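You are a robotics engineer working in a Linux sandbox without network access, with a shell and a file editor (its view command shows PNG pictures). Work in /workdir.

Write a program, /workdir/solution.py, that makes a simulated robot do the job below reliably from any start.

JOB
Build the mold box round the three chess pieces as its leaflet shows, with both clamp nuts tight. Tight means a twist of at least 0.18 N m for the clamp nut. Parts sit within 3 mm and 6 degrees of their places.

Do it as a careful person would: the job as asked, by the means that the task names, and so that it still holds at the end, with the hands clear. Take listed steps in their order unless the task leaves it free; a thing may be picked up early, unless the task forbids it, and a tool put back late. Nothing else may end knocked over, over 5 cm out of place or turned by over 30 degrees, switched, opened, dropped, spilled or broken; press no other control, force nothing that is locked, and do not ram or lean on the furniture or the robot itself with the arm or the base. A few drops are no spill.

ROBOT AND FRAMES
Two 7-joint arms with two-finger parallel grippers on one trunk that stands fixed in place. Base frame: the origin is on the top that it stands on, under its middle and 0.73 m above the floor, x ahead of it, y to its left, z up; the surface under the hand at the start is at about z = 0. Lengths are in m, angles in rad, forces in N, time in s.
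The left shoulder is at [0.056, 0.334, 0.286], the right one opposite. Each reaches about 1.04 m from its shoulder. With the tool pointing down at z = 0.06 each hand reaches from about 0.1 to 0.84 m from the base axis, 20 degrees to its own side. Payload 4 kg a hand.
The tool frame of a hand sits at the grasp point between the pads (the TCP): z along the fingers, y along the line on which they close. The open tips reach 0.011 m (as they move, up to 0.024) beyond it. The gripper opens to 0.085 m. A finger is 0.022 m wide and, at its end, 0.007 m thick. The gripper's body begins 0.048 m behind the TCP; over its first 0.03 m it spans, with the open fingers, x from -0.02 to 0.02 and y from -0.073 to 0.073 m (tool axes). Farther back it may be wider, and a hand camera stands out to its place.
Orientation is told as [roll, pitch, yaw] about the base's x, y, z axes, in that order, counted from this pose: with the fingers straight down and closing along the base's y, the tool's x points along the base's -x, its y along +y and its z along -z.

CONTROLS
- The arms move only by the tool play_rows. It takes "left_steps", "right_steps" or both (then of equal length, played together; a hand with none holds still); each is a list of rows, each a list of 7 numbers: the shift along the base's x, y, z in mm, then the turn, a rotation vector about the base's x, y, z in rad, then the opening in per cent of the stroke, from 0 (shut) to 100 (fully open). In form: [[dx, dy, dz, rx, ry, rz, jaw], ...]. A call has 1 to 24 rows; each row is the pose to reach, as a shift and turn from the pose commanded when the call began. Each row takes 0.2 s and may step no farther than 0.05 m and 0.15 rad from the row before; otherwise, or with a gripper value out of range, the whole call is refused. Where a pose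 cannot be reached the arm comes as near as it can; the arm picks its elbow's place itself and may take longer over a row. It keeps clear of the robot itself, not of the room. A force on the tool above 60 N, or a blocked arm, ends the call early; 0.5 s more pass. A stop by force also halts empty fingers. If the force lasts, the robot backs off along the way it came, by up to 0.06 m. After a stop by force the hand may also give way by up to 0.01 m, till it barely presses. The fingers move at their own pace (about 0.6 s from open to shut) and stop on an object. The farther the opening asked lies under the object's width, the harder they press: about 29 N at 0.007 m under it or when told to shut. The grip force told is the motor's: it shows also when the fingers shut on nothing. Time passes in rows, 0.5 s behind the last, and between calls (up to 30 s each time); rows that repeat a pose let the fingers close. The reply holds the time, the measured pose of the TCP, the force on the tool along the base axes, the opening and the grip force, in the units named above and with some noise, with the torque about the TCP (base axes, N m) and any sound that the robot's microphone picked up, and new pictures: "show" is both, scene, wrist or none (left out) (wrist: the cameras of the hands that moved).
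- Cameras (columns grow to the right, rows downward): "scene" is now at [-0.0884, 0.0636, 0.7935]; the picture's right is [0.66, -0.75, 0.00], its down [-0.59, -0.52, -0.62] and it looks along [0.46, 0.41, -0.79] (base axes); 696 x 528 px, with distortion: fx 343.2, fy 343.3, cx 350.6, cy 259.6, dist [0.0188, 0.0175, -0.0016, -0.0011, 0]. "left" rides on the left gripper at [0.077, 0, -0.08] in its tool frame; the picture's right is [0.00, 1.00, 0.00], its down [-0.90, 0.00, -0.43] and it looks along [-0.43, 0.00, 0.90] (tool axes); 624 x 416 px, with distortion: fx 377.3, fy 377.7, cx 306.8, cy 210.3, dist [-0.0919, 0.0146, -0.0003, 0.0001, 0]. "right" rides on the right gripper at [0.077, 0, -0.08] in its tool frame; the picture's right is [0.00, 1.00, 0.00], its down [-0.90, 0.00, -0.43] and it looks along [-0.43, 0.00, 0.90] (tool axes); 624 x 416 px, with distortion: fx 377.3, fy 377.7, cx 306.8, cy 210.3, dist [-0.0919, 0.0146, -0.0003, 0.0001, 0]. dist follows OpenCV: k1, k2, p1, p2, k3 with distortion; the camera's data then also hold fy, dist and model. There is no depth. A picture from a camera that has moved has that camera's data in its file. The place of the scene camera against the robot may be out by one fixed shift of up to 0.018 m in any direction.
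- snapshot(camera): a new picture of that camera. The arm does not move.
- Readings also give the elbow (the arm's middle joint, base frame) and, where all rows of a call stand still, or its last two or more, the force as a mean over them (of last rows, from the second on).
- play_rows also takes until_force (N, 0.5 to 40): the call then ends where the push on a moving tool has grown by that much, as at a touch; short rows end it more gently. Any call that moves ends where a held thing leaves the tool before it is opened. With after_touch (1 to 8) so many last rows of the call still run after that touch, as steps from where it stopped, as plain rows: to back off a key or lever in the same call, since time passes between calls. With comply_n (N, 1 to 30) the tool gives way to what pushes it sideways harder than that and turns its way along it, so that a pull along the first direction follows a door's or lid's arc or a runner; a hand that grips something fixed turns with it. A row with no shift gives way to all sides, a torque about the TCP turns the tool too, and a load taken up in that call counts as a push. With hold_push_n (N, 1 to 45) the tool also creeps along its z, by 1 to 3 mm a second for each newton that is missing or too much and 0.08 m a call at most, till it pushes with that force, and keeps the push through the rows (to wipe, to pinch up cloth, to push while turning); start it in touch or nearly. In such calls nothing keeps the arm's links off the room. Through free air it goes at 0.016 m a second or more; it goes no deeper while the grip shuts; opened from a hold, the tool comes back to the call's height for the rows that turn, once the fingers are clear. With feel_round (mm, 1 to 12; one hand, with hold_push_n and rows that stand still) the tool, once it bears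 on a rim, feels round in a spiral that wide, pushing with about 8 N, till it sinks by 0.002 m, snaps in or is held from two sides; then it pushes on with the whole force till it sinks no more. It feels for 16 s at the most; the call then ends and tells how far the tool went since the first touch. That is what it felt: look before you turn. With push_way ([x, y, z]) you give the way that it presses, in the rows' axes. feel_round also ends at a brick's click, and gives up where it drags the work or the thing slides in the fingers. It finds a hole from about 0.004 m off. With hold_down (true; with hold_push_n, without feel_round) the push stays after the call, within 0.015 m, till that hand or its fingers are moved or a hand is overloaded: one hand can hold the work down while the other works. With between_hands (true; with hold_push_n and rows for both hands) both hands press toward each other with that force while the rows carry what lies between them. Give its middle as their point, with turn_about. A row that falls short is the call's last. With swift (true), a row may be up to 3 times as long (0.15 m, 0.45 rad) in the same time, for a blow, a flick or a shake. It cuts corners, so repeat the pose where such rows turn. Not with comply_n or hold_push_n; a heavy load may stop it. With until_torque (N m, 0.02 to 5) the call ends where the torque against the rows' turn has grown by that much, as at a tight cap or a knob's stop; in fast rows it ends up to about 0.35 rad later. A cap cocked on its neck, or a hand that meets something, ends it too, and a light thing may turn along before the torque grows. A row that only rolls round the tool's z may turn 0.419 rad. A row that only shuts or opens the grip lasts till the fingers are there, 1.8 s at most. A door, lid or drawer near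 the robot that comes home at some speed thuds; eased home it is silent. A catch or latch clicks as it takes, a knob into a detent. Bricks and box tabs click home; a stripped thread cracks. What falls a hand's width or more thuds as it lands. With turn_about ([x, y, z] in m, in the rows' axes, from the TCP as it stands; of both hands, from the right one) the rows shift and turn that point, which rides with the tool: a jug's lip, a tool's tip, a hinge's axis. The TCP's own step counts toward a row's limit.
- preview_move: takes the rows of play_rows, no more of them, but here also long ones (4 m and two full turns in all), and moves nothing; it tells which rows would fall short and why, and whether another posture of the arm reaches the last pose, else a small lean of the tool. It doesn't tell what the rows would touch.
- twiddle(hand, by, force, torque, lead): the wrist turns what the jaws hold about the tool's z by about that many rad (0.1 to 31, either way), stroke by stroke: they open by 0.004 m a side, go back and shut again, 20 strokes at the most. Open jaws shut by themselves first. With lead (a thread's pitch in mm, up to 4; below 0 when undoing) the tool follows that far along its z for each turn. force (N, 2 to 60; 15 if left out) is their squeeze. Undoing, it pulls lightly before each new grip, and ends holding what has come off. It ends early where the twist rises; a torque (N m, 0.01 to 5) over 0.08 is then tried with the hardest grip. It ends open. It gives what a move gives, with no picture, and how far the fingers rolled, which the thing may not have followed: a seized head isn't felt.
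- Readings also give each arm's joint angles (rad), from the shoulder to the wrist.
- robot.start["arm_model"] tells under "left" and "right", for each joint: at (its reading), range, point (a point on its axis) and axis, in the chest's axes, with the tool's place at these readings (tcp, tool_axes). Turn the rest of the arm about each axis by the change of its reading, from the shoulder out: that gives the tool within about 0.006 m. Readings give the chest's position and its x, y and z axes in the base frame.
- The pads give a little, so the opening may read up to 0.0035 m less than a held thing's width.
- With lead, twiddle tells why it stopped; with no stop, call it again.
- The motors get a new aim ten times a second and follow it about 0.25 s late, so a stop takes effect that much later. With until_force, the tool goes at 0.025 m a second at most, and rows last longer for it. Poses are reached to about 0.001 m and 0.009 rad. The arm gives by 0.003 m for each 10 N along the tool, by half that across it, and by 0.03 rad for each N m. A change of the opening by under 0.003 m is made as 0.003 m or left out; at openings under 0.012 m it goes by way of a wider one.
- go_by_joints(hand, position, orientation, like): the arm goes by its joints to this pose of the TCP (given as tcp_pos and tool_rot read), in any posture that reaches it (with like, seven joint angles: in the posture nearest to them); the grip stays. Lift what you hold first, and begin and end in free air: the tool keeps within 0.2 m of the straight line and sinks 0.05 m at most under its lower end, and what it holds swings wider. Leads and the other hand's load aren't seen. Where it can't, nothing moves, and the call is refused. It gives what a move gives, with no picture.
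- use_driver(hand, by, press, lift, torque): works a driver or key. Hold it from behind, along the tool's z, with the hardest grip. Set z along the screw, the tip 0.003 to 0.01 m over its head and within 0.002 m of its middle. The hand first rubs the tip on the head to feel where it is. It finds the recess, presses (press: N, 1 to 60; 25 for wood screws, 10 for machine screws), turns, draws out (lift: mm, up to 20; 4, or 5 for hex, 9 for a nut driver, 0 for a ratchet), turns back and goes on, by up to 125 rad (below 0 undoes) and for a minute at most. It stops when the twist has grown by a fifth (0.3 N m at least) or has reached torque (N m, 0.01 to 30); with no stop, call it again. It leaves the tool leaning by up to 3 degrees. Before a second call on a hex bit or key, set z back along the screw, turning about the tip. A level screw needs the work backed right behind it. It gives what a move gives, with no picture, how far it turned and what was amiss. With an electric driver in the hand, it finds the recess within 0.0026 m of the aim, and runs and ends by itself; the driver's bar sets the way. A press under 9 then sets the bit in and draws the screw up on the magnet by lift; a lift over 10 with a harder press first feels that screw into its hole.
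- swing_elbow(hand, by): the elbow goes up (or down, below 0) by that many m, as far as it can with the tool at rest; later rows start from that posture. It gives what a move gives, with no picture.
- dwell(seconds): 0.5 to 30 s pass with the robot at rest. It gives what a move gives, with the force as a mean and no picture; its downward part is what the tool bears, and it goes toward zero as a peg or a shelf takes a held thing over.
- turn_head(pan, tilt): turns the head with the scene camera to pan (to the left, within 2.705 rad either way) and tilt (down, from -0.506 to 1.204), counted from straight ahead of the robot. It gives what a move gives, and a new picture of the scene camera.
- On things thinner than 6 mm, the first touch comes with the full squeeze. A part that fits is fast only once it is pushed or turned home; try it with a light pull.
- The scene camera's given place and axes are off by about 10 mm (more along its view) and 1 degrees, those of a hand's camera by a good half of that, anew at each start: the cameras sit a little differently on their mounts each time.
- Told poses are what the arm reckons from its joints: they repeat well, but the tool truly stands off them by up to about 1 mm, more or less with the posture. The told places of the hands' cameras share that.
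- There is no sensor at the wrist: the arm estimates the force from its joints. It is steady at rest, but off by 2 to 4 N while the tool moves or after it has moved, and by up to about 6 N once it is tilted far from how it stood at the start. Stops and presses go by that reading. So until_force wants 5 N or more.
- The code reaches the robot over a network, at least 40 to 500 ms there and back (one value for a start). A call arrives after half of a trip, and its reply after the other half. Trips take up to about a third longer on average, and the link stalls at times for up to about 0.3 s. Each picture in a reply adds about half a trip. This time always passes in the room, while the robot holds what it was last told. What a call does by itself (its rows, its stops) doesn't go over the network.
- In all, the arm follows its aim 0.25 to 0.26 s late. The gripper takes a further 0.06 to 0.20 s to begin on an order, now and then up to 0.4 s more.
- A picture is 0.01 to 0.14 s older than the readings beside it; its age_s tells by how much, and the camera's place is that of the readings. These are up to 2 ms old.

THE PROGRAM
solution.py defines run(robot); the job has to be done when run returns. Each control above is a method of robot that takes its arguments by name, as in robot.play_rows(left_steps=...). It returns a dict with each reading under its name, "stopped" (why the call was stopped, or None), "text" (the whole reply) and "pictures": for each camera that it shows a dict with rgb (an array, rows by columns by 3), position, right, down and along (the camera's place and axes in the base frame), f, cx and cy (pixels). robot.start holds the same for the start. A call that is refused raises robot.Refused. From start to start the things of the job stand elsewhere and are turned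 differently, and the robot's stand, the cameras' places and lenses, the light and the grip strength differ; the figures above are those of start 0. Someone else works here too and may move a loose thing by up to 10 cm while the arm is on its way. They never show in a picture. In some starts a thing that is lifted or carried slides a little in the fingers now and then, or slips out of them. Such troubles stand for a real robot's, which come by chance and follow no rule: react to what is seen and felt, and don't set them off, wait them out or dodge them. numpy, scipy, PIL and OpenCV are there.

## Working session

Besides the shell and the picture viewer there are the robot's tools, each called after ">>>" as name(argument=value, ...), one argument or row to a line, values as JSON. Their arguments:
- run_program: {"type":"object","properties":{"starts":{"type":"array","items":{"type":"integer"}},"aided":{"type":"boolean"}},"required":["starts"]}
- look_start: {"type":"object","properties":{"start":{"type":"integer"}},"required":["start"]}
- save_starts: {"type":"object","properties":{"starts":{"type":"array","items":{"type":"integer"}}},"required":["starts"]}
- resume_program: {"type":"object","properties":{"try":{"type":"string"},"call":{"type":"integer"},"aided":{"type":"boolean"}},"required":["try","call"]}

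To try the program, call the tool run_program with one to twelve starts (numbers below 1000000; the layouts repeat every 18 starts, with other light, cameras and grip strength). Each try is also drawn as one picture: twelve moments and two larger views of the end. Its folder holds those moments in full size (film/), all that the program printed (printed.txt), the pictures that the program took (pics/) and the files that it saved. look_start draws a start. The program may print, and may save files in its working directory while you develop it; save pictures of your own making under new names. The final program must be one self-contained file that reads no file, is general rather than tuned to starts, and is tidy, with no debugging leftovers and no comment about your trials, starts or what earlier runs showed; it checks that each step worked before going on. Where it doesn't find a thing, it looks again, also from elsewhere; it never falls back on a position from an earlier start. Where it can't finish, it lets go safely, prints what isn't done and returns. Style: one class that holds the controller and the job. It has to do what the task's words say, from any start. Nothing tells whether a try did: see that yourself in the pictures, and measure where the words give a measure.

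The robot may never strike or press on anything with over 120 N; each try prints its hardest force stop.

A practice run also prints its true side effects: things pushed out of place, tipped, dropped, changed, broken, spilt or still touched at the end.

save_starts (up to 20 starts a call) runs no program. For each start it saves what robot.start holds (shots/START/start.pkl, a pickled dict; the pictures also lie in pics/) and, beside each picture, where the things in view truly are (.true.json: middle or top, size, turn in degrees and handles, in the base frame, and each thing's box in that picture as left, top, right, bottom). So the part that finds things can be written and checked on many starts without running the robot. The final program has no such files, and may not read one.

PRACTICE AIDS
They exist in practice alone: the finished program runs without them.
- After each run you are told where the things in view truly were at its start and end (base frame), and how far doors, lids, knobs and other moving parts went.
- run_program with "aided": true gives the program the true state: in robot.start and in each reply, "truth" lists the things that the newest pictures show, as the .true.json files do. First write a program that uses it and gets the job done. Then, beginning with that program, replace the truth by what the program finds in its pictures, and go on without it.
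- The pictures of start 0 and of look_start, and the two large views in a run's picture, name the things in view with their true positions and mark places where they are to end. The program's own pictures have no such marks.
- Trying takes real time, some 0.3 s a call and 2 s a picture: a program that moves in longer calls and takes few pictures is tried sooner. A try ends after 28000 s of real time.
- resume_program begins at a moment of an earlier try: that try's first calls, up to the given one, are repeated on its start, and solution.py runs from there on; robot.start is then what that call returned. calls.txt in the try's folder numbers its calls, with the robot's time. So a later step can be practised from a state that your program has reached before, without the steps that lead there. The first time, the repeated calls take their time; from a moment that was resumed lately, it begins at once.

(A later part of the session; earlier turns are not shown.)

```bash
cd /workdir && grep -B12 -A25 "rook slipped out of the fingers')" runs/017_start16/printed.txt | cut -c1-220; grep -B32 -A25 "could not be turned" runs/017_start16/printed.txt | cut -c1-260 | head -70
```

```text
[ 82 t222 c25 w204]    long wall [376.3 774.2   3.4] [-0.1  0.  -0.3] False 
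[ 82 t222 c25 w204]    nut [174.2 719.   -0.2] [ 0. -0.  0.] False 
[ 82 t222 c25 w204]    post [470.6 199.5   0. ] [  0.    0.  -70.2] False err [ 0.6 -0.6 -0.5] yaw -1 tilt 0
[ 82 t222 c25 w204]    post [192.8 192.9   0. ] [ 0. -0. 86.] False err [ 0.8 -1.1 -0.5] yaw -1 tilt 0
[ 82 t222 c27 w207] plan rook [0.313 0.273] 1.22 left lean 10/10 w27 -> base [0.36  0.501 0.011] tilt 0
[ 83 t232 c28 w214] travel left [0.315 0.273 0.166] [-0.   -0.17 -2.88] J [ 0.04  0.22 -0.11  2.15 -0.06  0.93 -0.37]
[ 84 t232 c28 w216] measure rook True [314.7 272.1  -0.1] [-0.  0. -0.] err [ 0.7  0.1 -1.6] yaw -145 tilt 0
[ 84 t232 c31 w219] approached rook [0.315 0.272] 1.16 left lean 10/10 w27 -> base [0.36  0.501 0.011] tilt 0
[ 87 t241 c31 w225]   shows rook True [-0.7 -0.8  0.2] err [ 0.1 -0.7 -1.5] yaw -144 tilt 0
[ 89 t244 c31 w228]   forget rook [0.314 0.271 0.   ]
[ 90 t247 c31 w232] picked rook width 0.0268 grip [ 6.8  0.2 53.9] [-177.8    9.5   15.3]
[ 91 t247 c31 w234]    stopped play_rows stopped in row 5 (left hand): the held thing left the tool; the commanded pose is now the measured one [0.3337, 0.3646, 0.1665] [-0.4, -0.8, -1.2] 0.0
[ 91 t249 c31 w234] TROUBLE RuntimeError('the rook slipped out of the fingers')
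the rook slipped out of the fingers
[ 93 t254 c31 w239] travel left [0.387 0.42  0.201] [-0.    0.3  -1.03] J [ 0.19  0.3   0.28  1.93  0.22  1.07 -2.14]
[ 94 t254 c31 w239]   track base True [361.9 461.7   0. ] [  0.    0.  -88.2] err [ 0.9 -0.3 -0.5] yaw -0 tilt 0
[ 94 t254 c31 w239] inspected
[ 94 t254 c31 w239]   forget pawn [ 0.228  0.442 -0.   ]
[ 95 t256 c31 w241] travel left [0.359 0.322 0.281] [-0.    0.3  -1.03] J [ 0.41  0.16  0.19  1.82  0.19  1.37 -2.4 ]
[ 97 t261 c31 w245] travel left [0.306 0.168 0.155] [ 0.   -0.29  2.9 ] J [ 0.4   0.4  -0.13  1.97 -0.03  1.06 -0.27]
[ 99 t265 c31 w249] travel left [0.267 0.144 0.155] [-0.   -0.29  1.33] J [ 0.6   0.34 -0.47  2.11  0.43  0.99  0.48]
[102 t272 c32 w254] travel left [0.294 0.202 0.155] [ 0.   -0.29 -2.21] J [ 0.25  0.23  0.08  2.23 -0.38  0.86 -0.83]
[103 t272 c32 w255] SETTLE rook [261.2 189.2  18.6] [ -97.3  -28.  -139.7] astray err [ 0.2 -0.5  0. ] yaw -166 tilt 97
[103 t272 c32 w255] examined ['rook'] [0.275 0.176 0.02 ]
[103 t272 c32 w255] sought rook
[103 t272 c35 w258] plan rook [0.261 0.189] 2.94 left lean 36/60 w27 -> table [0.38  0.197 0.   ] tilt 0
[104 t280 c35 w262] travel left [0.289 0.151 0.144] [-0.04 -0.64  2.23] J [ 0.6   0.66 -0.27  1.73  0.22  1.4  -0.06]
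[105 t280 c35 w263]   shows rook True [ 0.9 -1.7  0. ] err [ 0.9 -2.2  0. ] yaw -166 tilt 97
[105 t280 c35 w263] measure rook True [262.  187.6  18.7] [ -97.3  -28.  -140.1] err [ 0.9 -2.2  0. ] yaw -166 tilt 97
[105 t280 c35 w263] approached rook [0.262 0.188] 2.91 left lean 36/60 w27 -> table [0.38  0.197 0.   ] tilt 0
[108 t285 c35 w266]   shows rook True [ 0.1  0.4 -0. ] err [ 1.1 -1.7  0. ] yaw -166 tilt 97
[110 t289 c35 w269]   forget rook [0.262 0.188 0.019]
[111 t292 c35 w271] picked rook width 0.0268 grip [-30.3  -1.4  39.1] [123.4  25.1 106.1]
[114 t300 c35 w281] travel left [0.381 0.178 0.158] [ 0.02  1.05 -1.56] J [ 1.03  0.88  0.19  1.57  0.48  1.56 -2.64]
[116 t305 c35 w288]    stopped play_rows stopped in row 8 (left hand): the force on the tool changed by as much as was asked; the commanded pose now lies on the row's line, as far along as the tool got [0.3805, 0.1789, 0
[117 t308 c35 w289] delivered rook table [379.7 197.2   0. ] [0. 0. 0.]
[118 t311 c35 w291] filled [('resin rook', array([263.1,   9.7,  25. ]), 0, [0.0, 0.049])]
[120 t316 c36 w294] travel left [0.407 0.214 0.158] [ 0.   -0.29 -2.6 ] J [-0.17  0.53 -0.48  1.8   0.02  1.07 -0.83]
[395 t988 c118 w1301] measure nut True [501.2 757.4  -0.2] [-0. -0. -0.] err [ 0.2  0.4 -0.2] yaw 139 tilt 0
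[395 t988 c120 w1302] approached nut [0.501 0.757] 1.39 left lean 0/0 w26 -> base [0.365 0.359 0.086] tilt 0
[398 t996 c120 w1309]   shows nut True [0.1 0.1 0.2] err [0.3 0.5 0. ] yaw 139 tilt 0
[400 t999 c120 w1312]   forget nut [0.501 0.757 0.   ]
[401 t1002 c120 w1316] picked nut width 0.0256 grip [ 0.1 -0.1 28.9] [-179.9    0.4 -105. ]
[402 t1006 c120 w1323] travel left [0.365 0.359 0.141] [0.01 0.   1.61] J [-0.34  0.28 -0.29  2.18  0.12  0.7   1.5 ]
[403 t1006 c120 w1323]   track base True [361.5 460.8   0. ] [  0.    0.  -87.8] err [ 0.5 -0.2 -0.5] yaw 0 tilt 0
[403 t1006 c120 w1323]   grip [ 0.7  0.3 29. ] [-179.9    0.4 -105. ] 1.0 160 0.11 w 0.0256 err [-0.1 -0.3 -0.4] yaw 140 tilt 0
[405 t1007 c120 w1326]   track base True [361.8 460.7   0. ] [  0.    0.  -87.8] err [ 0.8 -0.3 -0.5] yaw 0 tilt 0
[405 t1007 c120 w1326]   grip [ 1.  -0.1 29. ] [-179.9    0.4 -105. ] 1.0 160 0.11 w 0.0256 err [ 0.1 -0.6  0.1] yaw 139 tilt 0
[407 t1010 c120 w1332] inserted nut base [-2.1, -2.4, 3.2]
[409 t1013 c120 w1341] delivered nut base [365.8 358.7  86. ] [  0.    0.  -87.8]
[410 t1013 c120 w1477]    tw 12.5 12.497 6
[411 t1073 c120 w1603]    tw 12.5 12.497 6
[412 t1132 c120 w1686]    tw 6.421926535897931 6.423 4
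[412 t1165 c120 w1686] twiddle left 5 0.12 False [363.1 358.5 118.3] [ 177.7   -1.4 -117.5]
[413 t1165 c121 w1686]       [(' base', [-0.4, -2.8, 49.0], -89.0, 0), ('frame', [-0.3, -1.8, 82.0], -89.0, 0), ('p nut', [101.7, -3.8, 94.0], -149.0, 0)]
[415 t1166 c121 w1688]   track base True [359.8 460.3   0. ] [  0.    0.  -88.7] err [ 0.8 -0.7 -0.5] yaw 0 tilt 0
[415 t1166 c121 w1688] filled [('clamp nut', array([101.5,  -0.1,  94. ]), 0, [0.087, 0.101])]
[417 t1174 c123 w1696] travel left [0.362 0.358 0.141] [0.   0.   2.64] J [-0.38  0.27 -0.34  2.19  0.15  0.7   0.44]
[418 t1174 c123 w1696]   track base True [360.3 460.8   0. ] [  0.    0.  -88.8] err [ 1.3 -0.2 -0.5] yaw 0 tilt 0
[421 t1177 c123 w1784]    tw 12.5 6.144 4
[421 t1177 c123 w1784]    stopped twiddle the twist at the wrist rose to the torque asked for [0.3622, 0.3584, 0.1135] [-0.8, -1.1, -2.4] 0.0389
[421 t1210 c123 w1784] twiddle left 9 0.12 True [362.2 358.4 113.5] [-179.9    0.1 -179.8]
[422 t1210 c123 w1785]       [(' base', [-0.2, -1.3, 49.0], -89.0, 0), ('frame', [-0.2, -0.3, 82.0], -89.0, 0), ('p nut', [102.1, -0.4, 93.0], 180.0, 0)]
[423 t1210 c123 w1820]    tw -2.5132741228718345 -2.513 2
[423 t1222 c123 w1820] twiddle left -0.4 0.12 False [362.4 358.6 113.8] [180.   -0.2 -35.7]
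[424 t1222 c123 w1821]       [(' base', [-0.2, -1.3, 49.0], -89.0, 0), ('frame', [-0.2, -1.3, 82.0], -89.0, 0), ('p nut', [102.1, -0.4, 93.0], -37.0, 0)]
[426 t1228 c125 w1828] travel left [0.358 0.563 0.141] [ 0.    0.   -2.86] J [-0.9   0.41 -0.3   1.98  0.17  0.78  0.2 ]
[427 t1228 c125 w1828]   track base True [359.9 460.3   0. ] [  0.    0.  -89.1] err [ 0.9 -0.7 -0.5] yaw -0 tilt 0
[430 t1232 c125 w1947]    tw 12.5 7.679 5
[430 t1232 c125 w1947]    stopped twiddle the grip shut on nothing [0.3598, 0.565, 0.113] [-1.8, -0.9, -0.7] 0.0
[430 t1285 c125 w1947] TROUBLE RuntimeError('the nut could not be turned: the grip shut on nothing')
the nut could not be turned: the grip shut on nothing
[433 t1290 c125 w1952] travel left [0.385 0.418 0.201] [-0.    0.3  -1.03] J [-0.16  0.31 -0.17  1.92  0.35  1.11 -2.31]
[434 t1290 c126 w1953]   track base True [359.7 459.8   0. ] [  0.    0.  -87.9] err [-0.3 20.8 -0.5] yaw -1 tilt 0
[434 t1290 c126 w1953]   sits rook [-0.039  0.   ] False
[434 t1290 c126 w1953]   sits bishop [0.002 0.   ] False
[434 t1290 c126 w1953]   sits pawn [0.039 0.   ] False
[434 t1290 c126 w1953]   sits post [-0.068 -0.036] False
[434 t1290 c126 w1953]   sits post [ 0.068 -0.036] False
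[434 t1290 c126 w1953]   sits post [0.068 0.036] None
[434 t1290 c126 w1953]   sits post [-0.068  0.036] False
[434 t1290 c126 w1953]   sits short wall [-0.068  0.   ] None
[434 t1290 c126 w1953]   sits short wall [0.068 0.   ] None
[434 t1290 c126 w1953]   sits long wall [ 0.    -0.036] None
[434 t1290 c126 w1953]   sits long wall [0.    0.036] None
[434 t1290 c126 w1953]   sits nut [-0.102  0.   ] None
[434 t1290 c126 w1953]   sits nut [0.102 0.   ] False
[437 t1301 c126 w1960] travel left [0.352 0.509 0.201] [0.   0.31 1.72] J [-1.04  0.36 -0.36  1.87 -0.15  1.1   2.2 ]
[438 t1301 c126 w1961]   track base True [359.7 461.4   0. ] [  0.    0.  -87.8] err [-0.3 22.4 -0.5] yaw -1 tilt 0
[438 t1301 c126 w1961]   sits rook [-0.039  0.   ] False
[438 t1301 c126 w1961]   sits bishop [0.002 0.   ] False
[438 t1301 c126 w1961]   sits pawn [0.039 0.   ] False
[438 t1301 c126 w1961]   sits post [-0.068 -0.036] None
[438 t1301 c127 w1961]   sits post [ 0.068 -0.036] None
[438 t1301 c127 w1961]   sits post [0.068 0.036] None
[438 t1301 c127 w1961]   sits post [-0.068  0.036] False
[438 t1301 c127 w1961]   sits short wall [-0.068  0.   ] None
```

```bash
cd /workdir && ls runs/017_start16 | grep -v "^d[0-9]\|^state" ; sed -n 405,434p runs/017_start16/calls.txt | cut -c1-330; grep -E "twiddle|   tw " runs/01[23]*/printed.txt | cut -c1-230 | tail -50
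```

```text
calls.txt
film
film.png
looks.pkl
pics
printed.txt
solution.py
405 1007.5 s snapshot
406 1008.7 s play_rows
407 1010.1 s play_rows
408 1011.4 s play_rows
409 1013.2 s play_rows
410 1073.0 s twiddle
411 1131.6 s twiddle
412 1164.6 s twiddle
413 1164.7 s snapshot
414 1166.4 s play_rows
415 1166.5 s snapshot
416 1172.5 s play_rows
417 1173.9 s swing_elbow
418 1174.0 s snapshot
419 1175.7 s play_rows
420 1177.2 s play_rows
421 1209.9 s twiddle
422 1210.0 s snapshot
423 1221.7 s twiddle
424 1221.8 s snapshot
425 1223.4 s play_rows
426 1228.2 s play_rows
427 1228.3 s snapshot
428 1229.9 s play_rows
429 1231.5 s play_rows
430 1285.2 s twiddle
431 1286.6 s play_rows
432 1288.2 s play_rows
433 1290.5 s play_rows
434 1290.6 s snapshot
runs/012_start6/printed.txt:[306 t723 c68] twiddle left 4.75 0.12 (2.194428355351053, False) ] | chest axes: [[1.0, 0.0, 0.0], [0.0, 1.0, 0.0], [0.0, 0.0, 1.0]] | head pan, tilt: [-0.75, 0.998] | fingers rolled: 13.788 | strokes: 
runs/012_start6/printed.txt:[348 t887 c90] twiddle right 4.75 0.12 (2.3333706206702773, False) ] | chest axes: [[1.0, 0.0, 0.0], [0.0, 1.0, 0.0], [0.0, 0.0, 1.0]] | head pan, tilt: [-0.75, 0.998] | fingers rolled: 14.661 | strokes
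runs/012_start6/printed.txt:[356 t958 c94] twiddle right 2 0.12 (1.999941014892757, False) ] | chest axes: [[1.0, 0.0, 0.0], [0.0, 1.0, 0.0], [0.0, 0.0, 1.0]] | head pan, tilt: [-0.75, 0.998] | fingers rolled: 12.566 | strokes: 5 
runs/012_start6/printed.txt:[358 t1017 c94] twiddle right 2 0.12 (1.999941014892757, False) ] | chest axes: [[1.0, 0.0, 0.0], [0.0, 1.0, 0.0], [0.0, 0.0, 1.0]] | head pan, tilt: [-0.75, 0.998] | fingers rolled: 12.566 | strokes: 5
runs/012_start6/printed.txt:[360 t1017 c94]    stopped twiddle the twist at the wrist rose to the torque asked for [0.3547, 0.1911, 0.1101] [0.6, 2.1, -0.2] 0.0389
runs/012_start6/printed.txt:[360 t1042 c94] twiddle right 2 0.12 (0.24716762662171346, True) 1.0]] | head pan, tilt: [-0.75, 0.998] | fingers rolled: 1.553 | strokes: 3 | stopped: the twist at the wrist rose to the torque asked fo
runs/012_start6/printed.txt:[362 t1052 c95] twiddle right -0.4 0.12 (0.399956371989933, False) ] | chest axes: [[1.0, 0.0, 0.0], [0.0, 1.0, 0.0], [0.0, 0.0, 1.0]] | head pan, tilt: [-0.75, 0.998] | fingers rolled: -2.513 | strokes
runs/012_start6/printed.txt:[370 t1116 c99] twiddle right 2 0.3 (1.999941014892757, False) ] | chest axes: [[1.0, 0.0, 0.0], [0.0, 1.0, 0.0], [0.0, 0.0, 1.0]] | head pan, tilt: [-0.75, 0.998] | fingers rolled: 12.566 | strokes: 5 
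runs/012_start6/printed.txt:[372 t1176 c100] twiddle right 2 0.3 (1.8333057894755425, False) ] | chest axes: [[1.0, 0.0, 0.0], [0.0, 1.0, 0.0], [0.0, 0.0, 1.0]] | head pan, tilt: [-0.75, 0.998] | fingers rolled: 11.519 | strokes: 
runs/012_start6/printed.txt:[374 t1249 c100] twiddle right 2 0.3 (0.8944507801764519, False) 58] | chest axes: [[1.0, 0.0, 0.0], [0.0, 1.0, 0.0], [0.0, 0.0, 1.0]] | head pan, tilt: [-0.75, 0.998] | fingers rolled: 5.62 | strokes: 
runs/012_start6/printed.txt:[376 t1249 c100]    stopped twiddle the twist at the wrist rose to the torque asked for [0.3601, -0.0133, 0.1098] [0.2, 0.8, -1.0] 0.0389
runs/012_start6/printed.txt:[376 t1289 c100] twiddle right 2 0.3 (0.5888732894400128, True) , 1.0]] | head pan, tilt: [-0.75, 0.998] | fingers rolled: 3.7 | strokes: 5 | stopped: the twist at the wrist rose to the torque asked for
runs/012_start6/printed.txt:[383 t1375 c105] twiddle right 2 0.3 (1.411067725452744, False) 8] | chest axes: [[1.0, 0.0, 0.0], [0.0, 1.0, 0.0], [0.0, 0.0, 1.0]] | head pan, tilt: [-0.75, 0.998] | fingers rolled: 8.866 | strokes: 8
runs/012_start6/printed.txt:[385 t1440 c105] twiddle right 2 0.3 (0.9972648734138162, False) 8] | chest axes: [[1.0, 0.0, 0.0], [0.0, 1.0, 0.0], [0.0, 0.0, 1.0]] | head pan, tilt: [-0.75, 0.998] | fingers rolled: 6.266 | strokes: 
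runs/012_start6/printed.txt:[387 t1440 c105]    stopped twiddle the twist at the wrist rose to the torque asked for [0.355, 0.1904, 0.1123] [0.2, 2.4, 0.6] 0.0389
runs/012_start6/printed.txt:[387 t1454 c105] twiddle right 2 0.3 (0.08610282421271538, True) 1.0]] | head pan, tilt: [-0.75, 0.998] | fingers rolled: 0.541 | strokes: 2 | stopped: the twist at the wrist rose to the torque asked fo
runs/012_start6/printed.txt:[394 t1466 c110]    stopped twiddle the twist at the wrist rose to the torque asked for [0.3591, -0.0139, 0.1152] [0.4, 1.0, 0.1] 0.0389
runs/012_start6/printed.txt:[394 t1515 c110] twiddle right 2 0.3 (0.8139183789719527, True) 1.0]] | head pan, tilt: [-0.75, 0.998] | fingers rolled: 5.114 | strokes: 5 | stopped: the twist at the wrist rose to the torque asked for
runs/012_start6/printed.txt:[401 t1528 c115]    stopped twiddle the twist at the wrist rose to the torque asked for [0.3539, 0.1898, 0.1141] [1.4, 1.8, -0.6] 0.0389
runs/012_start6/printed.txt:[401 t1574 c115] twiddle right 2 0.3 (0.32499439379365025, True) 1.0]] | head pan, tilt: [-0.75, 0.998] | fingers rolled: 2.042 | strokes: 6 | stopped: the twist at the wrist rose to the torque asked fo
runs/012_start6/printed.txt:[408 t1586 c120]    stopped twiddle the twist at the wrist rose to the torque asked for [0.3586, -0.0135, 0.1145] [-1.3, 0.5, 1.1] 0.0389
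runs/012_start6/printed.txt:[408 t1623 c120] twiddle right 2 0.3 (0.8306296479966019, True) 1.0]] | head pan, tilt: [-0.75, 0.998] | fingers rolled: 5.219 | strokes: 4 | stopped: the twist at the wrist rose to the torque asked for
runs/012_start6/printed.txt:[415 t1636 c125]    stopped twiddle the twist at the wrist rose to the torque asked for [0.3538, 0.1896, 0.1151] [0.3, 1.0, 1.3] 0.0389
runs/012_start6/printed.txt:[415 t1662 c125] twiddle right 2 0.3 (0.2361859355483727, True) 1.0]] | head pan, tilt: [-0.75, 0.998] | fingers rolled: 1.484 | strokes: 3 | stopped: the twist at the wrist rose to the torque asked for
runs/012_start6/printed.txt:[424 t1678 c130]    stopped twiddle the twist at the wrist rose to the torque asked for [0.3579, -0.0142, 0.1145] [0.1, 0.8, 0.6] 0.0389
runs/012_start6/printed.txt:[424 t1689 c130] twiddle right 2 0.12 (0.0, True) , 1.0]] | head pan, tilt: [-0.75, 0.998] | fingers rolled: 0.0 | strokes: 2 | stopped: the twist at the wrist rose to the torque asked for [357.9 -14.2 
runs/012_start6/printed.txt:[426 t1689 c130]    stopped twiddle the twist at the wrist rose to the torque asked for [0.3583, -0.0146, 0.1147] [0.0, 1.6, 0.2] 0.0389
runs/012_start6/printed.txt:[426 t1702 c130] twiddle right -0.4 0.12 (0.002705634032562221, True) .0]] | head pan, tilt: [-0.75, 0.998] | fingers rolled: -0.017 | strokes: 2 | stopped: the twist at the wrist rose to the torque ask
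runs/012_start6/printed.txt:[433 t1714 c136]    stopped twiddle the twist at the wrist rose to the torque asked for [0.3538, 0.1888, 0.1143] [1.6, 1.6, 0.7] 0.0389
runs/012_start6/printed.txt:[433 t1750 c136] twiddle right 2 0.3 (0.3693986229162891, True) 1.0]] | head pan, tilt: [-0.75, 0.998] | fingers rolled: 2.321 | strokes: 5 | stopped: the twist at the wrist rose to the torque asked for
runs/012_start6/printed.txt:[440 t1763 c141]    stopped twiddle the twist at the wrist rose to the torque asked for [0.358, -0.0145, 0.1148] [0.6, 2.6, 1.7] 0.0389
runs/012_start6/printed.txt:[440 t1777 c141] twiddle right 2 0.3 (0.10551972726992662, True) 1.0]] | head pan, tilt: [-0.75, 0.998] | fingers rolled: 0.663 | strokes: 2 | stopped: the twist at the wrist rose to the torque asked fo
runs/012_start6/printed.txt:[447 t1790 c146]    stopped twiddle the twist at the wrist rose to the torque asked for [0.3542, 0.1885, 0.1138] [0.9, 1.9, 0.3] 0.0389
runs/012_start6/printed.txt:[447 t1878 c146] twiddle right 2 0.3 (1.2083043279536694, True) .0]] | head pan, tilt: [-0.75, 0.998] | fingers rolled: 7.592 | strokes: 10 | stopped: the twist at the wrist rose to the torque asked for
runs/012_start6/printed.txt:[454 t1890 c151]    stopped twiddle the twist at the wrist rose to the torque asked for [0.358, -0.0159, 0.1144] [0.1, 2.5, -0.9] 0.0395
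runs/012_start6/printed.txt:[454 t1902 c151] twiddle right 2 0.3 (0.030557749073643906, True) 1.0]] | head pan, tilt: [-0.75, 0.998] | fingers rolled: 0.192 | strokes: 2 | stopped: the twist at the wrist rose to the torque asked f
```

```bash
cd /workdir; cat dev/nut1.py dev/resume.py; grep -hE "twiddle|   tw " runs/0{09,10,11}*/printed.txt | cut -c1-120 | tail -40
```

```text
def run(robot):
    J = _S.job = MoldBoxBuilder(_Robot(robot))
    D = np.pi / 180
    J.mounts = {"left": nudge([.0061, -.0028, .011, .3*D, 0, -.2*D]), "right": nudge([-.0021, .004, -.0097, -.4*D, .4*D, .1*D])}
    J.base = thing_of("base", flat_pose(0.378, 0.016, 0, -100.6 * D))
    J.things = [J.base, thing_of("leaflet", flat_pose(0.4965, -0.001, 0, -88 * D)), thing_of("rack", flat_pose(0.375, 0.265)),
                thing_of("nut", flat_pose(0.106, -0.015)), thing_of("nut", flat_pose(0.235, 0.293))]
    for step in J.steps[:4]:
        for seat in step:
            seat.part = thing_of(seat.kind, J.base.pose @ seat.pose); J.things.append(seat.part)
    J.active = "left"
    J.jaws["left"] = J.width("left"); J.park("left")
    def nuts():
        return [(np.round(1000 * carry(inverse(J.base.pose), t["centre"]), 1), t["yaw"], t["tilt"], t["foot_top_z"]) for t in _S.truth if t["name"] in ("clamp nut", "mold base")]
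    def measure(part, view):
        r = fit([view], KINDS['nut'].face, part.pose, doubt_of(3, 0.2, 0.05, 0.01), J.bodies(part)); part.pose = r.pose
        _log("measure", _show(r.pose), r.support, r.miss, _err(part)); _draw(view, [body_of(part)], "measure")
        return True
    J.measure = measure
    def state(tag):
        J.look(hand); _log(tag, nuts(), np.array(J.readings[hand + "_tcp_pos"]) * 1000, J.readings[hand + "_tool_rot"], J.readings[hand + "_ft_force"], J.readings[hand + "_moment"], J.joints(hand)[6])
    try:
        plan = J.approach(J.steps[4]); J.pick(plan); J.insert(plan); hand = plan.hand
        state("inserted")
        J.play(hand, paced(line(J.tool(hand), shifted(J.tool(hand), -0.008 * UP)), 0.001, False), until_force=5)
        state("touched")
        J.call("dwell", seconds=0.5); state("dwell")
        for k in range(3):
            t = J.tool(hand)
            J.play(hand, [t @ pose_of((0, 0, 0), turn((0, 0, a))) for a in np.arange(1, 4) * 0.3], hold_push_n=6)
            print(J.readings["text"][-200:]); state("rolled")
            if abs(J.joints(hand)[6]) > 2.0 and k: break
        for k in range(12):
            r = J.call("twiddle", hand=hand, by=6.28, force=20, torque=0.25, lead=1.0)
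            print(r["text"][-150:]); state("twiddled")
            if r["stopped"]: break
    except Exception: _tb.print_exc(file=__import__("sys").stdout)
import sys,glob,base64,zlib
run,n=sys.argv[1],int(sys.argv[2])
d=glob.glob(f"/workdir/runs/{run}*")[0]
b=base64.b64encode(zlib.compress(open(f"{d}/state_{n:03d}.pkl","rb").read())).decode()
open("/workdir/dev/res.py","w").write(f"\n_RESUME = ({n}, {b!r})\n")
print(d,len(b))
[ 21 t693 c5]    stopped twiddle the grip shut on nothing [0.3962, 0.1153, 0.1213] [-0.1, -1.6, 0.2] 0.0
[ 30 t739 c6] twiddled [(array([-1.7, -0.1, 49. ]), -101.0, 0, [0.0, 0.097]), (array([  79.1, -261.8,    7. ]), -118.0, 
[ 32 t772 c6] twiddled [(array([-1.7, -0.1, 49. ]), -101.0, 0, [0.0, 0.097]), (array([  79.1, -261.8,    7. ]), -118.0, 
[ 34 t804 c6] twiddled [(array([-0.7,  0.1, 49. ]), -101.0, 0, [0.0, 0.097]), (array([  79.1, -261.8,    7. ]), -118.0, 
[ 36 t838 c6] twiddled [(array([-0.9,  1.1, 49. ]), -101.0, 0, [0.0, 0.097]), (array([  79.1, -261.8,    7. ]), -118.0, 
[ 38 t871 c6] twiddled [(array([-0.9,  1.1, 49. ]), -101.0, 0, [0.0, 0.097]), (array([  79.1, -261.8,    7. ]), -118.0, 
[ 40 t905 c6] twiddled [(array([-0.9,  1.1, 49. ]), -101.0, 0, [0.0, 0.097]), (array([  79.1, -261.8,    7. ]), -118.0, 
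[ 42 t939 c6] twiddled [(array([-0.9,  1.1, 49. ]), -101.0, 0, [0.0, 0.097]), (array([  79.1, -261.8,    7. ]), -118.0, 
[ 44 t972 c6] twiddled [(array([-0.9,  1.1, 49. ]), -101.0, 0, [0.0, 0.097]), (array([  79.1, -261.8,    7. ]), -118.0, 
[ 46 t1005 c6] twiddled [(array([-0.9,  1.1, 49. ]), -101.0, 0, [0.0, 0.097]), (array([  79.1, -261.8,    7. ]), -118.0,
[ 47 t1005 c6]    stopped twiddle the twist at the wrist rose to the torque asked for [0.3984, 0.118, 0.1102] [1.1, -1.3
[ 48 t1021 c7] twiddled [(array([-0.9,  1.1, 49. ]), -102.0, 0, [0.0, 0.097]), (array([  79.1, -261.8,    7. ]), -118.0,
```

```bash
cd /workdir && sed -n '/^\[20[0-9]/,$p' runs/017_start21/printed.txt | grep -v "travel\|unwind" | cut -c1-230 | head -120
```

```text
[202 t535 c66 w545]   track base True [320.5 479.3   0. ] [  0.    0.  -89.9] err [ 0.5 -0.7 -0.5] yaw 0 tilt 0
[202 t535 c66 w545]   grip [ 0.4  1.1 69.6] [-179.6    0.1   89.9] 1.0 144 0.17 w 0.02 err [-0.4 -0.3  0.3] yaw -0 tilt 0
[204 t540 c66 w553]   track base True [320.1 479.2   0. ] [  0.    0.  -89.8] err [ 0.1 -0.8 -0.5] yaw 0 tilt 0
[204 t540 c67 w554]   grip [ 0.1  0.9 69.5] [-179.7    0.    89.9] 0.85 144 0.42 w 0.02 err [-0.3 -0.1 -0.1] yaw 0 tilt 1
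[206 t544 c67 w559] inserted post base [-0.8, -1.0, 5.9]
[207 t545 c67 w561] delivered post base [283.9 547.1   8. ] [  0.    0.  -89.8]
[209 t547 c67 w564]   track base True [320.4 479.3   0. ] [  0.    0.  -89.9] err [ 0.4 -0.7 -0.5] yaw 0 tilt 0
[209 t547 c67 w564] filled [('corner post', array([-68.8, -36.2,  43. ]), 0, [0.008, 0.077]), ('corner post', array([67.4, 35.5, 43. ]), 0, [0.008, 0.077]), ('corner post', array([-68.6,  35.8,  43. ]), 0, [0.008, 0.077]), ('corne
[209 t547 c72 w573] plan short wall [0.325 0.731] 1.50 left lean 0/0 w5 -> base [0.32  0.547 0.016] tilt 0
[212 t557 c72 w581]   track rack True [325.4 710.5   0. ] [0.  0.  0.1] 
[212 t557 c72 w581] measure short wall True [325.4 730.5   3.7] [-0.   0.   0.1] err [ 0.4 -4.4 -0.3] yaw 0 tilt 0
[212 t557 c73 w582] approached short wall [0.325 0.731] 1.49 left lean 0/0 w5 -> base [0.32  0.547 0.016] tilt 0
[215 t565 c73 w591]   shows short wall False [0. 0. 0.] err [ 0.4 -4.4 -0.3] yaw 0 tilt 0
[215 t565 c73 w591]   forget short wall [0.325 0.731 0.004]
[215 t565 c73 w591] TROUBLE RuntimeError('the short wall is not where it was')
the short wall is not where it was
[219 t573 c74 w598]   track base True [320.1 479.5   0. ] [  0.    0.  -89.9] err [ 0.1 -0.5 -0.5] yaw 0 tilt 0
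[219 t573 c74 w598] inspected
[228 t593 c75 w618] SETTLE short wall [325.5 734.3   3.7] [-0.3 -0.2  0.3] astray err [ 0.4 -0.5 -0.3] yaw 0 tilt 0
[228 t593 c75 w618] examined ['short wall'] [0.325 0.735 0.02 ]
[228 t593 c75 w618] sought short wall
[228 t593 c78 w623] plan short wall [0.326 0.734] 1.82 left lean 0/0 w5 -> base [0.32  0.547 0.016] tilt 0
[231 t605 c78 w632]   shows short wall True [-0.4  0.8  0. ] err [ 0.   0.2 -0.3] yaw -0 tilt 0
[231 t605 c78 w633] measure short wall True [325.1 735.1   3.7] [-0.3 -0.2 -0. ] err [ 0.   0.2 -0.3] yaw -0 tilt 0
[231 t605 c81 w635] approached short wall [0.325 0.735] 1.73 left lean 0/0 w5 -> base [0.32  0.547 0.016] tilt 0
[234 t614 c81 w642]   shows short wall True [0.5 0.  0.1] err [ 0.5  0.2 -0.1] yaw -0 tilt 0
[236 t617 c81 w645]   forget short wall [0.326 0.735 0.004]
[237 t620 c81 w649] picked short wall width 0.0048 grip [-0.1  0.3 72.4] [179.7  -0.1 179.7]
[239 t623 c81 w654]   track base True [320.1 479.8   0. ] [  0.   0. -90.] err [ 0.1 -0.2 -0.5] yaw 0 tilt 0
[239 t623 c81 w654]   grip [ 0.9  0.4 72.7] [-180.     0.   179.9] 0.85 137 0.45 w 0.0048 err [-0.5  0.1 -0.5] yaw 0 tilt 0
[241 t625 c81 w657]   track base True [320.2 480.    0. ] [  0.    0.  -89.9] err [ 0.2  0.  -0.5] yaw 0 tilt 0
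[241 t625 c81 w657]   grip [ 1.5  1.3 72.7] [-179.7   -0.2  179.4] 0.77 138 0.68 w 0.0048 err [-0.5  1.8 -0.2] yaw 1 tilt 0
[243 t632 c81 w669] inserted short wall base [0.1, -1.2, 1.2]
[244 t634 c81 w671] delivered short wall base [320.1 548.   16. ] [0.  0.  0.1]
[246 t636 c81 w673]   track base True [320.3 480.1   0. ] [  0.   0. -90.] err [ 0.3  0.1 -0.5] yaw 0 tilt 0
[246 t636 c81 w673] filled [('short wall', array([-66.9,   0.7,  47. ]), 0, [0.016, 0.078]), ('short wall', array([-174.9,    4.8,   35. ]), 0, [0.004, 0.066])]
[246 t636 c84 w676] plan short wall [0.326 0.651] 1.79 left lean 0/0 w5 -> base [0.32  0.412 0.016] tilt 0
[248 t641 c84 w679]   track rack True [324.7 714.8   0. ] [ 0.   0.  -0.1] 
[248 t641 c84 w680] measure short wall True [324.7 654.8   3.7] [-0.  0. -0.] err [-0.3 -0.2 -0.3] yaw -0 tilt 0
[248 t641 c86 w687] approached short wall [0.325 0.655] 1.79 left lean 0/0 w5 -> base [0.32  0.412 0.016] tilt 0
[251 t649 c86 w694]   shows short wall True [0. 0. 0.] err [-0.3 -0.2 -0.3] yaw -0 tilt 0
[253 t653 c86 w697]   forget short wall [0.325 0.655 0.004]
[254 t656 c86 w702] picked short wall width 0.0048 grip [-0.7  0.1 72.6] [179.9   0.1 179.8]
[256 t659 c86 w708]   track base True [320.3 479.7   0. ] [  0.    0.  -89.9] err [ 0.3 -0.3 -0.5] yaw 0 tilt 0
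[256 t659 c86 w708]   grip [-0.7  0.5 72.9] [-179.8    0.2  180. ] 0.8 133 0.45 w 0.0048 err [-0.7  0.8 -0.1] yaw -0 tilt 0
[258 t662 c87 w712]   track base True [320.3 479.7   0. ] [  0.    0.  -89.9] err [ 0.3 -0.3 -0.5] yaw 0 tilt 0
[258 t662 c87 w712]   grip [ 0.2  1.2 72.9] [-179.7    0.1  179.5] 0.81 135 0.56 w 0.0048 err [-0.4  0.6  0.1] yaw 1 tilt 0
[260 t668 c87 w727] inserted short wall base [-1.2, 0.1, 0.9]
[261 t670 c87 w729] delivered short wall base [320.4 411.7  16. ] [0.  0.  0.1]
[263 t672 c87 w732]   track base True [320.2 479.9   0. ] [  0.    0.  -89.9] err [ 0.2 -0.1 -0.5] yaw 0 tilt 0
[263 t672 c87 w732] filled [('short wall', array([-67.1,   0.8,  47. ]), 0, [0.016, 0.078]), ('short wall', array([68.9,  0.7, 47. ]), 0, [0.016, 0.078])]
[263 t672 c89 w734] plan long wall [0.325 0.695] 0.96 left lean 0/0 w5 -> base [0.356 0.48  0.016] tilt 0
[265 t677 c89 w738]   track rack True [325.1 717.    0. ] [0.  0.  0.1] 
[265 t677 c89 w738] measure long wall True [325.1 697.    3.7] [-0.   0.   0.1] err [ 0.1  2.  -0.3] yaw 0 tilt 0
[265 t677 c89 w739] approached long wall [0.325 0.697] 0.94 left lean 0/0 w5 -> base [0.356 0.48  0.016] tilt 0
[268 t683 c89 w744]   shows long wall True [0. 0. 0.] err [ 0.1  2.  -0.3] yaw 0 tilt 0
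[270 t687 c89 w747]   forget long wall [0.325 0.697 0.004]
[271 t690 c89 w752] picked long wall width 0.0048 grip [ 0.1  0.5 68.9] [179.9  -0.1 179.8]
[273 t694 c89 w759]   track base True [320.4 479.5   0. ] [  0.   0. -90.] err [ 0.4 -0.5 -0.5] yaw 0 tilt 0
[273 t694 c89 w759]   grip [ 1.9 -0.3 69.2] [-179.9   -0.1 -179.9] 0.89 254 0.34 w 0.0048 err [-0.2  2.2 -1.1] yaw -0 tilt 0
[275 t696 c89 w763]   track base True [320.4 479.6   0. ] [  0.    0.  -89.9] err [ 0.4 -0.4 -0.5] yaw 0 tilt 0
[275 t696 c89 w763]   grip [ 1.  -0.2 69.2] [-179.9   -0.1 -179.9] 0.81 257 0.46 w 0.0048 err [-0.3  0.8 -0.6] yaw 0 tilt 0
[277 t704 c89 w779] inserted long wall base [0.7, 0.3, 1.0]
[278 t705 c89 w782] delivered long wall base [356.4 479.7  16. ] [  0.    0.  -89.9]
[280 t707 c90 w785]   track base True [320.5 479.4   0. ] [  0.   0. -90.] err [ 0.5 -0.6 -0.5] yaw 0 tilt 0
[280 t707 c90 w785] filled [('long wall', array([ 0.4, 36.5, 47. ]), 0, [0.016, 0.078])]
[280 t707 c90 w785] plan long wall [0.325 0.777] 1.28 left lean 0/0 w5 -> base [0.285 0.479 0.016] tilt 0
[282 t712 c90 w789]   track rack True [324.8 715.3   0. ] [ 0.  0. -0.] 
[282 t712 c90 w789] measure long wall True [324.8 775.3   3.7] [-0.  0.  0.] err [-0.2  0.3 -0.3] yaw 0 tilt 0
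[282 t712 c90 w790] approached long wall [0.325 0.775] 1.24 left lean 0/0 w5 -> base [0.285 0.479 0.016] tilt 0
[285 t718 c90 w795]   shows long wall True [0. 0. 0.] err [-0.2  0.3 -0.3] yaw 0 tilt 0
[287 t722 c90 w798]   forget long wall [0.325 0.775 0.004]
[288 t725 c90 w802] picked long wall width 0.0048 grip [-0.2 -0.5 69.3] [180.   -0.  179.8]
[290 t729 c90 w810]   track base True [320.3 479.4   0. ] [  0.    0.  -89.9] err [ 0.3 -0.6 -0.5] yaw 0 tilt 0
[290 t729 c90 w810]   grip [-0.3  0.3 69.5] [-179.8    0.2  179.7] 0.78 251 0.56 w 0.0048 err [-0.3  0.3 -1.1] yaw 0 tilt 0
[292 t731 c90 w814]   track base True [320.3 479.2   0. ] [  0.    0.  -89.8] err [ 0.3 -0.8 -0.5] yaw 0 tilt 0
[292 t731 c90 w814]   grip [ 0.4  0.1 69.5] [-179.8   -0.  -179.9] 0.84 254 0.47 w 0.0048 err [ 0.1  0.9 -0.7] yaw 0 tilt 1
[294 t738 c90 w830] inserted long wall base [0.9, -0.9, 2.7]
[295 t740 c90 w834] delivered long wall base [284.3 479.1  16. ] [  0.    0.  -89.8]
[297 t742 c91 w839]   track base True [320.1 479.5   0. ] [  0.   0. -90.] err [ 0.1 -0.5 -0.5] yaw -0 tilt 0
[297 t742 c91 w839] filled [('long wall', array([  0.5, -35.1,  47. ]), 0, [0.016, 0.078]), ('long wall', array([ 0.5, 36.9, 47. ]), 0, [0.016, 0.078])]
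[297 t742 c98 w846] plan frame [0.18 0.48] 2.95 left lean 31/30 w16 -> base [0.32  0.479 0.078] tilt 0
[299 t752 c98 w854]   forget pawn [-0.141  0.301 -0.   ]
[299 t752 c98 w854] measure frame True [180.2 477.9  12. ] [-0.4 -0.4 90.2] err [ 0.2 -2.1 -0. ] yaw -180 tilt 0
[299 t752 c100 w856] approached frame [0.18  0.478] 3.02 left lean 30/30 w16 -> base [0.32  0.479 0.078] tilt 0
[302 t760 c100 w863]   shows frame True [ 0.1 -0.6  0.2] err [ 0.3 -2.7  0.2] yaw -180 tilt 0
[304 t764 c100 w866]   forget frame [0.18  0.477 0.012]
[305 t767 c100 w872] picked frame width 0.0159 grip [ 9.8 40.1 25. ] [180.  30.  -0.]
[307 t769 c100 w877]   track base True [320.9 476.3   0. ] [  0.    0.  -90.1] err [ 0.9 -3.7 -0.5] yaw -0 tilt 0
[307 t769 c101 w877]   grip [12.3 40.4 23.9] [-179.5   29.6    0. ] 0.94 230 0.21 w 0.0159 err [0.2 0.  0.8] yaw 180 tilt 1
[309 t771 c101 w881]   track base True [320.6 475.7   0. ] [  0.   0. -90.] err [ 0.6 -4.3 -0.5] yaw -0 tilt 0
[309 t771 c101 w881]   grip [12.2 40.1 23.8] [-179.5   29.7   -0. ] 0.97 235 0.17 w 0.0159 err [0.5 0.6 0.1] yaw 180 tilt 0
[311 t775 c101 w889] inserted frame base [-0.2, -0.7, 2.7]
[312 t777 c101 w894] delivered frame base [320.6 475.7  78. ] [  0.   0. -90.]
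[314 t779 c101 w898]   track base False [320.6 475.7   0. ] [  0.   0. -90.] err [ 0.6 -4.3 -0.5] yaw -0 tilt 0
[316 t784 c102 w902]   track base False [320.6 475.7   0. ] [  0.   0. -90.] err [ 0.6 -4.3 -0.5] yaw -0 tilt 0
[316 t784 c102 w902] find_base left [325.3 487.5   3.2] [   3.1    4.4 -114. ] 0.06 445 1.88
[316 t784 c102 w903]   track base False [320.6 475.7   0. ] [  0.   0. -90.] err [ 0.6 -4.3 -0.5] yaw -0 tilt 0
[320 t794 c103 w912]   track base False [320.6 475.7   0. ] [  0.   0. -90.] err [ 0.6 -4.3 -0.5] yaw -0 tilt 0
[320 t794 c103 w912] find_base left [310.3 517.4 -33.9] [  1.5  -4.3 -86.6] 0.31 205 1.43
[320 t794 c104 w912]   track base False [320.6 475.7   0. ] [  0.   0. -90.] err [ 0.6 -4.3 -0.5] yaw -0 tilt 0
[322 t800 c104 w917]   track base False [320.6 475.7   0. ] [  0.   0. -90.] err [ 0.6 -4.3 -0.5] yaw -0 tilt 0
[322 t800 c104 w918] find_base left [312.2 538.5  17.7] [ -4.    6.  -88.8] 0.48 336 1.16
[322 t800 c105 w918]   track base False [320.6 475.7   0. ] [  0.   0. -90.] err [ 0.6 -4.3 -0.5] yaw -0 tilt 0
[322 t800 c105 w918] TROUBLE RuntimeError('the mold base was not found')
the mold base was not found
[324 t806 c105 w924]   track base False [320.6 475.7   0. ] [  0.   0. -90.] err [ 0.6 -4.3 -0.5] yaw -0 tilt 0
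[324 t806 c106 w924] find_base left [327.9 438.    0.6] [ -2.8   1.3 -74.6] 0.1 355 1.8
[324 t806 c106 w924]   track base False [320.6 475.7   0. ] [  0.   0. -90.] err [ 0.6 -4.3 -0.5] yaw -0 tilt 0
[328 t816 c106 w934]   track base False [320.6 475.7   0. ] [  0.   0. -90.] err [ 0.6 -4.3 -0.5] yaw -0 tilt 0
[328 t816 c107 w935] find_base left [312.9 517.1 -33.8] [  3.6  -4.6 -86.6] 0.31 209 1.4
[328 t816 c107 w935]   track base False [320.6 475.7   0. ] [  0.   0. -90.] err [ 0.6 -4.3 -0.5] yaw -0 tilt 0
[330 t822 c107 w941]   track base False [320.6 475.7   0. ] [  0.   0. -90.] err [ 0.6 -4.3 -0.5] yaw -0 tilt 0
[330 t822 c107 w941] find_base left [ 36.  466.2   0. ] [ -0.1   0.  -52. ] 0.0 93 2.0
[330 t822 c108 w941]   track base False [320.6 475.7   0. ] [  0.   0. -90.] err [ 0.6 -4.3 -0.5] yaw -0 tilt 0
[330 t822 c108 w941] TROUBLE RuntimeError('the mold base was not found')
the mold base was not found
[333 t829 c108 w947]   track base False [320.6 475.7   0. ] [  0.   0. -90.] err [ 0.6 -4.3 -0.5] yaw -0 tilt 0
[333 t829 c108 w948] find_base left [347.1 528.    9.1] [  0.7  -0.4 -95.3] 0.06 356 1.88
[333 t829 c109 w948]   track base False [320.6 475.7   0. ] [  0.   0. -90.] err [ 0.6 -4.3 -0.5] yaw -0 tilt 0
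```

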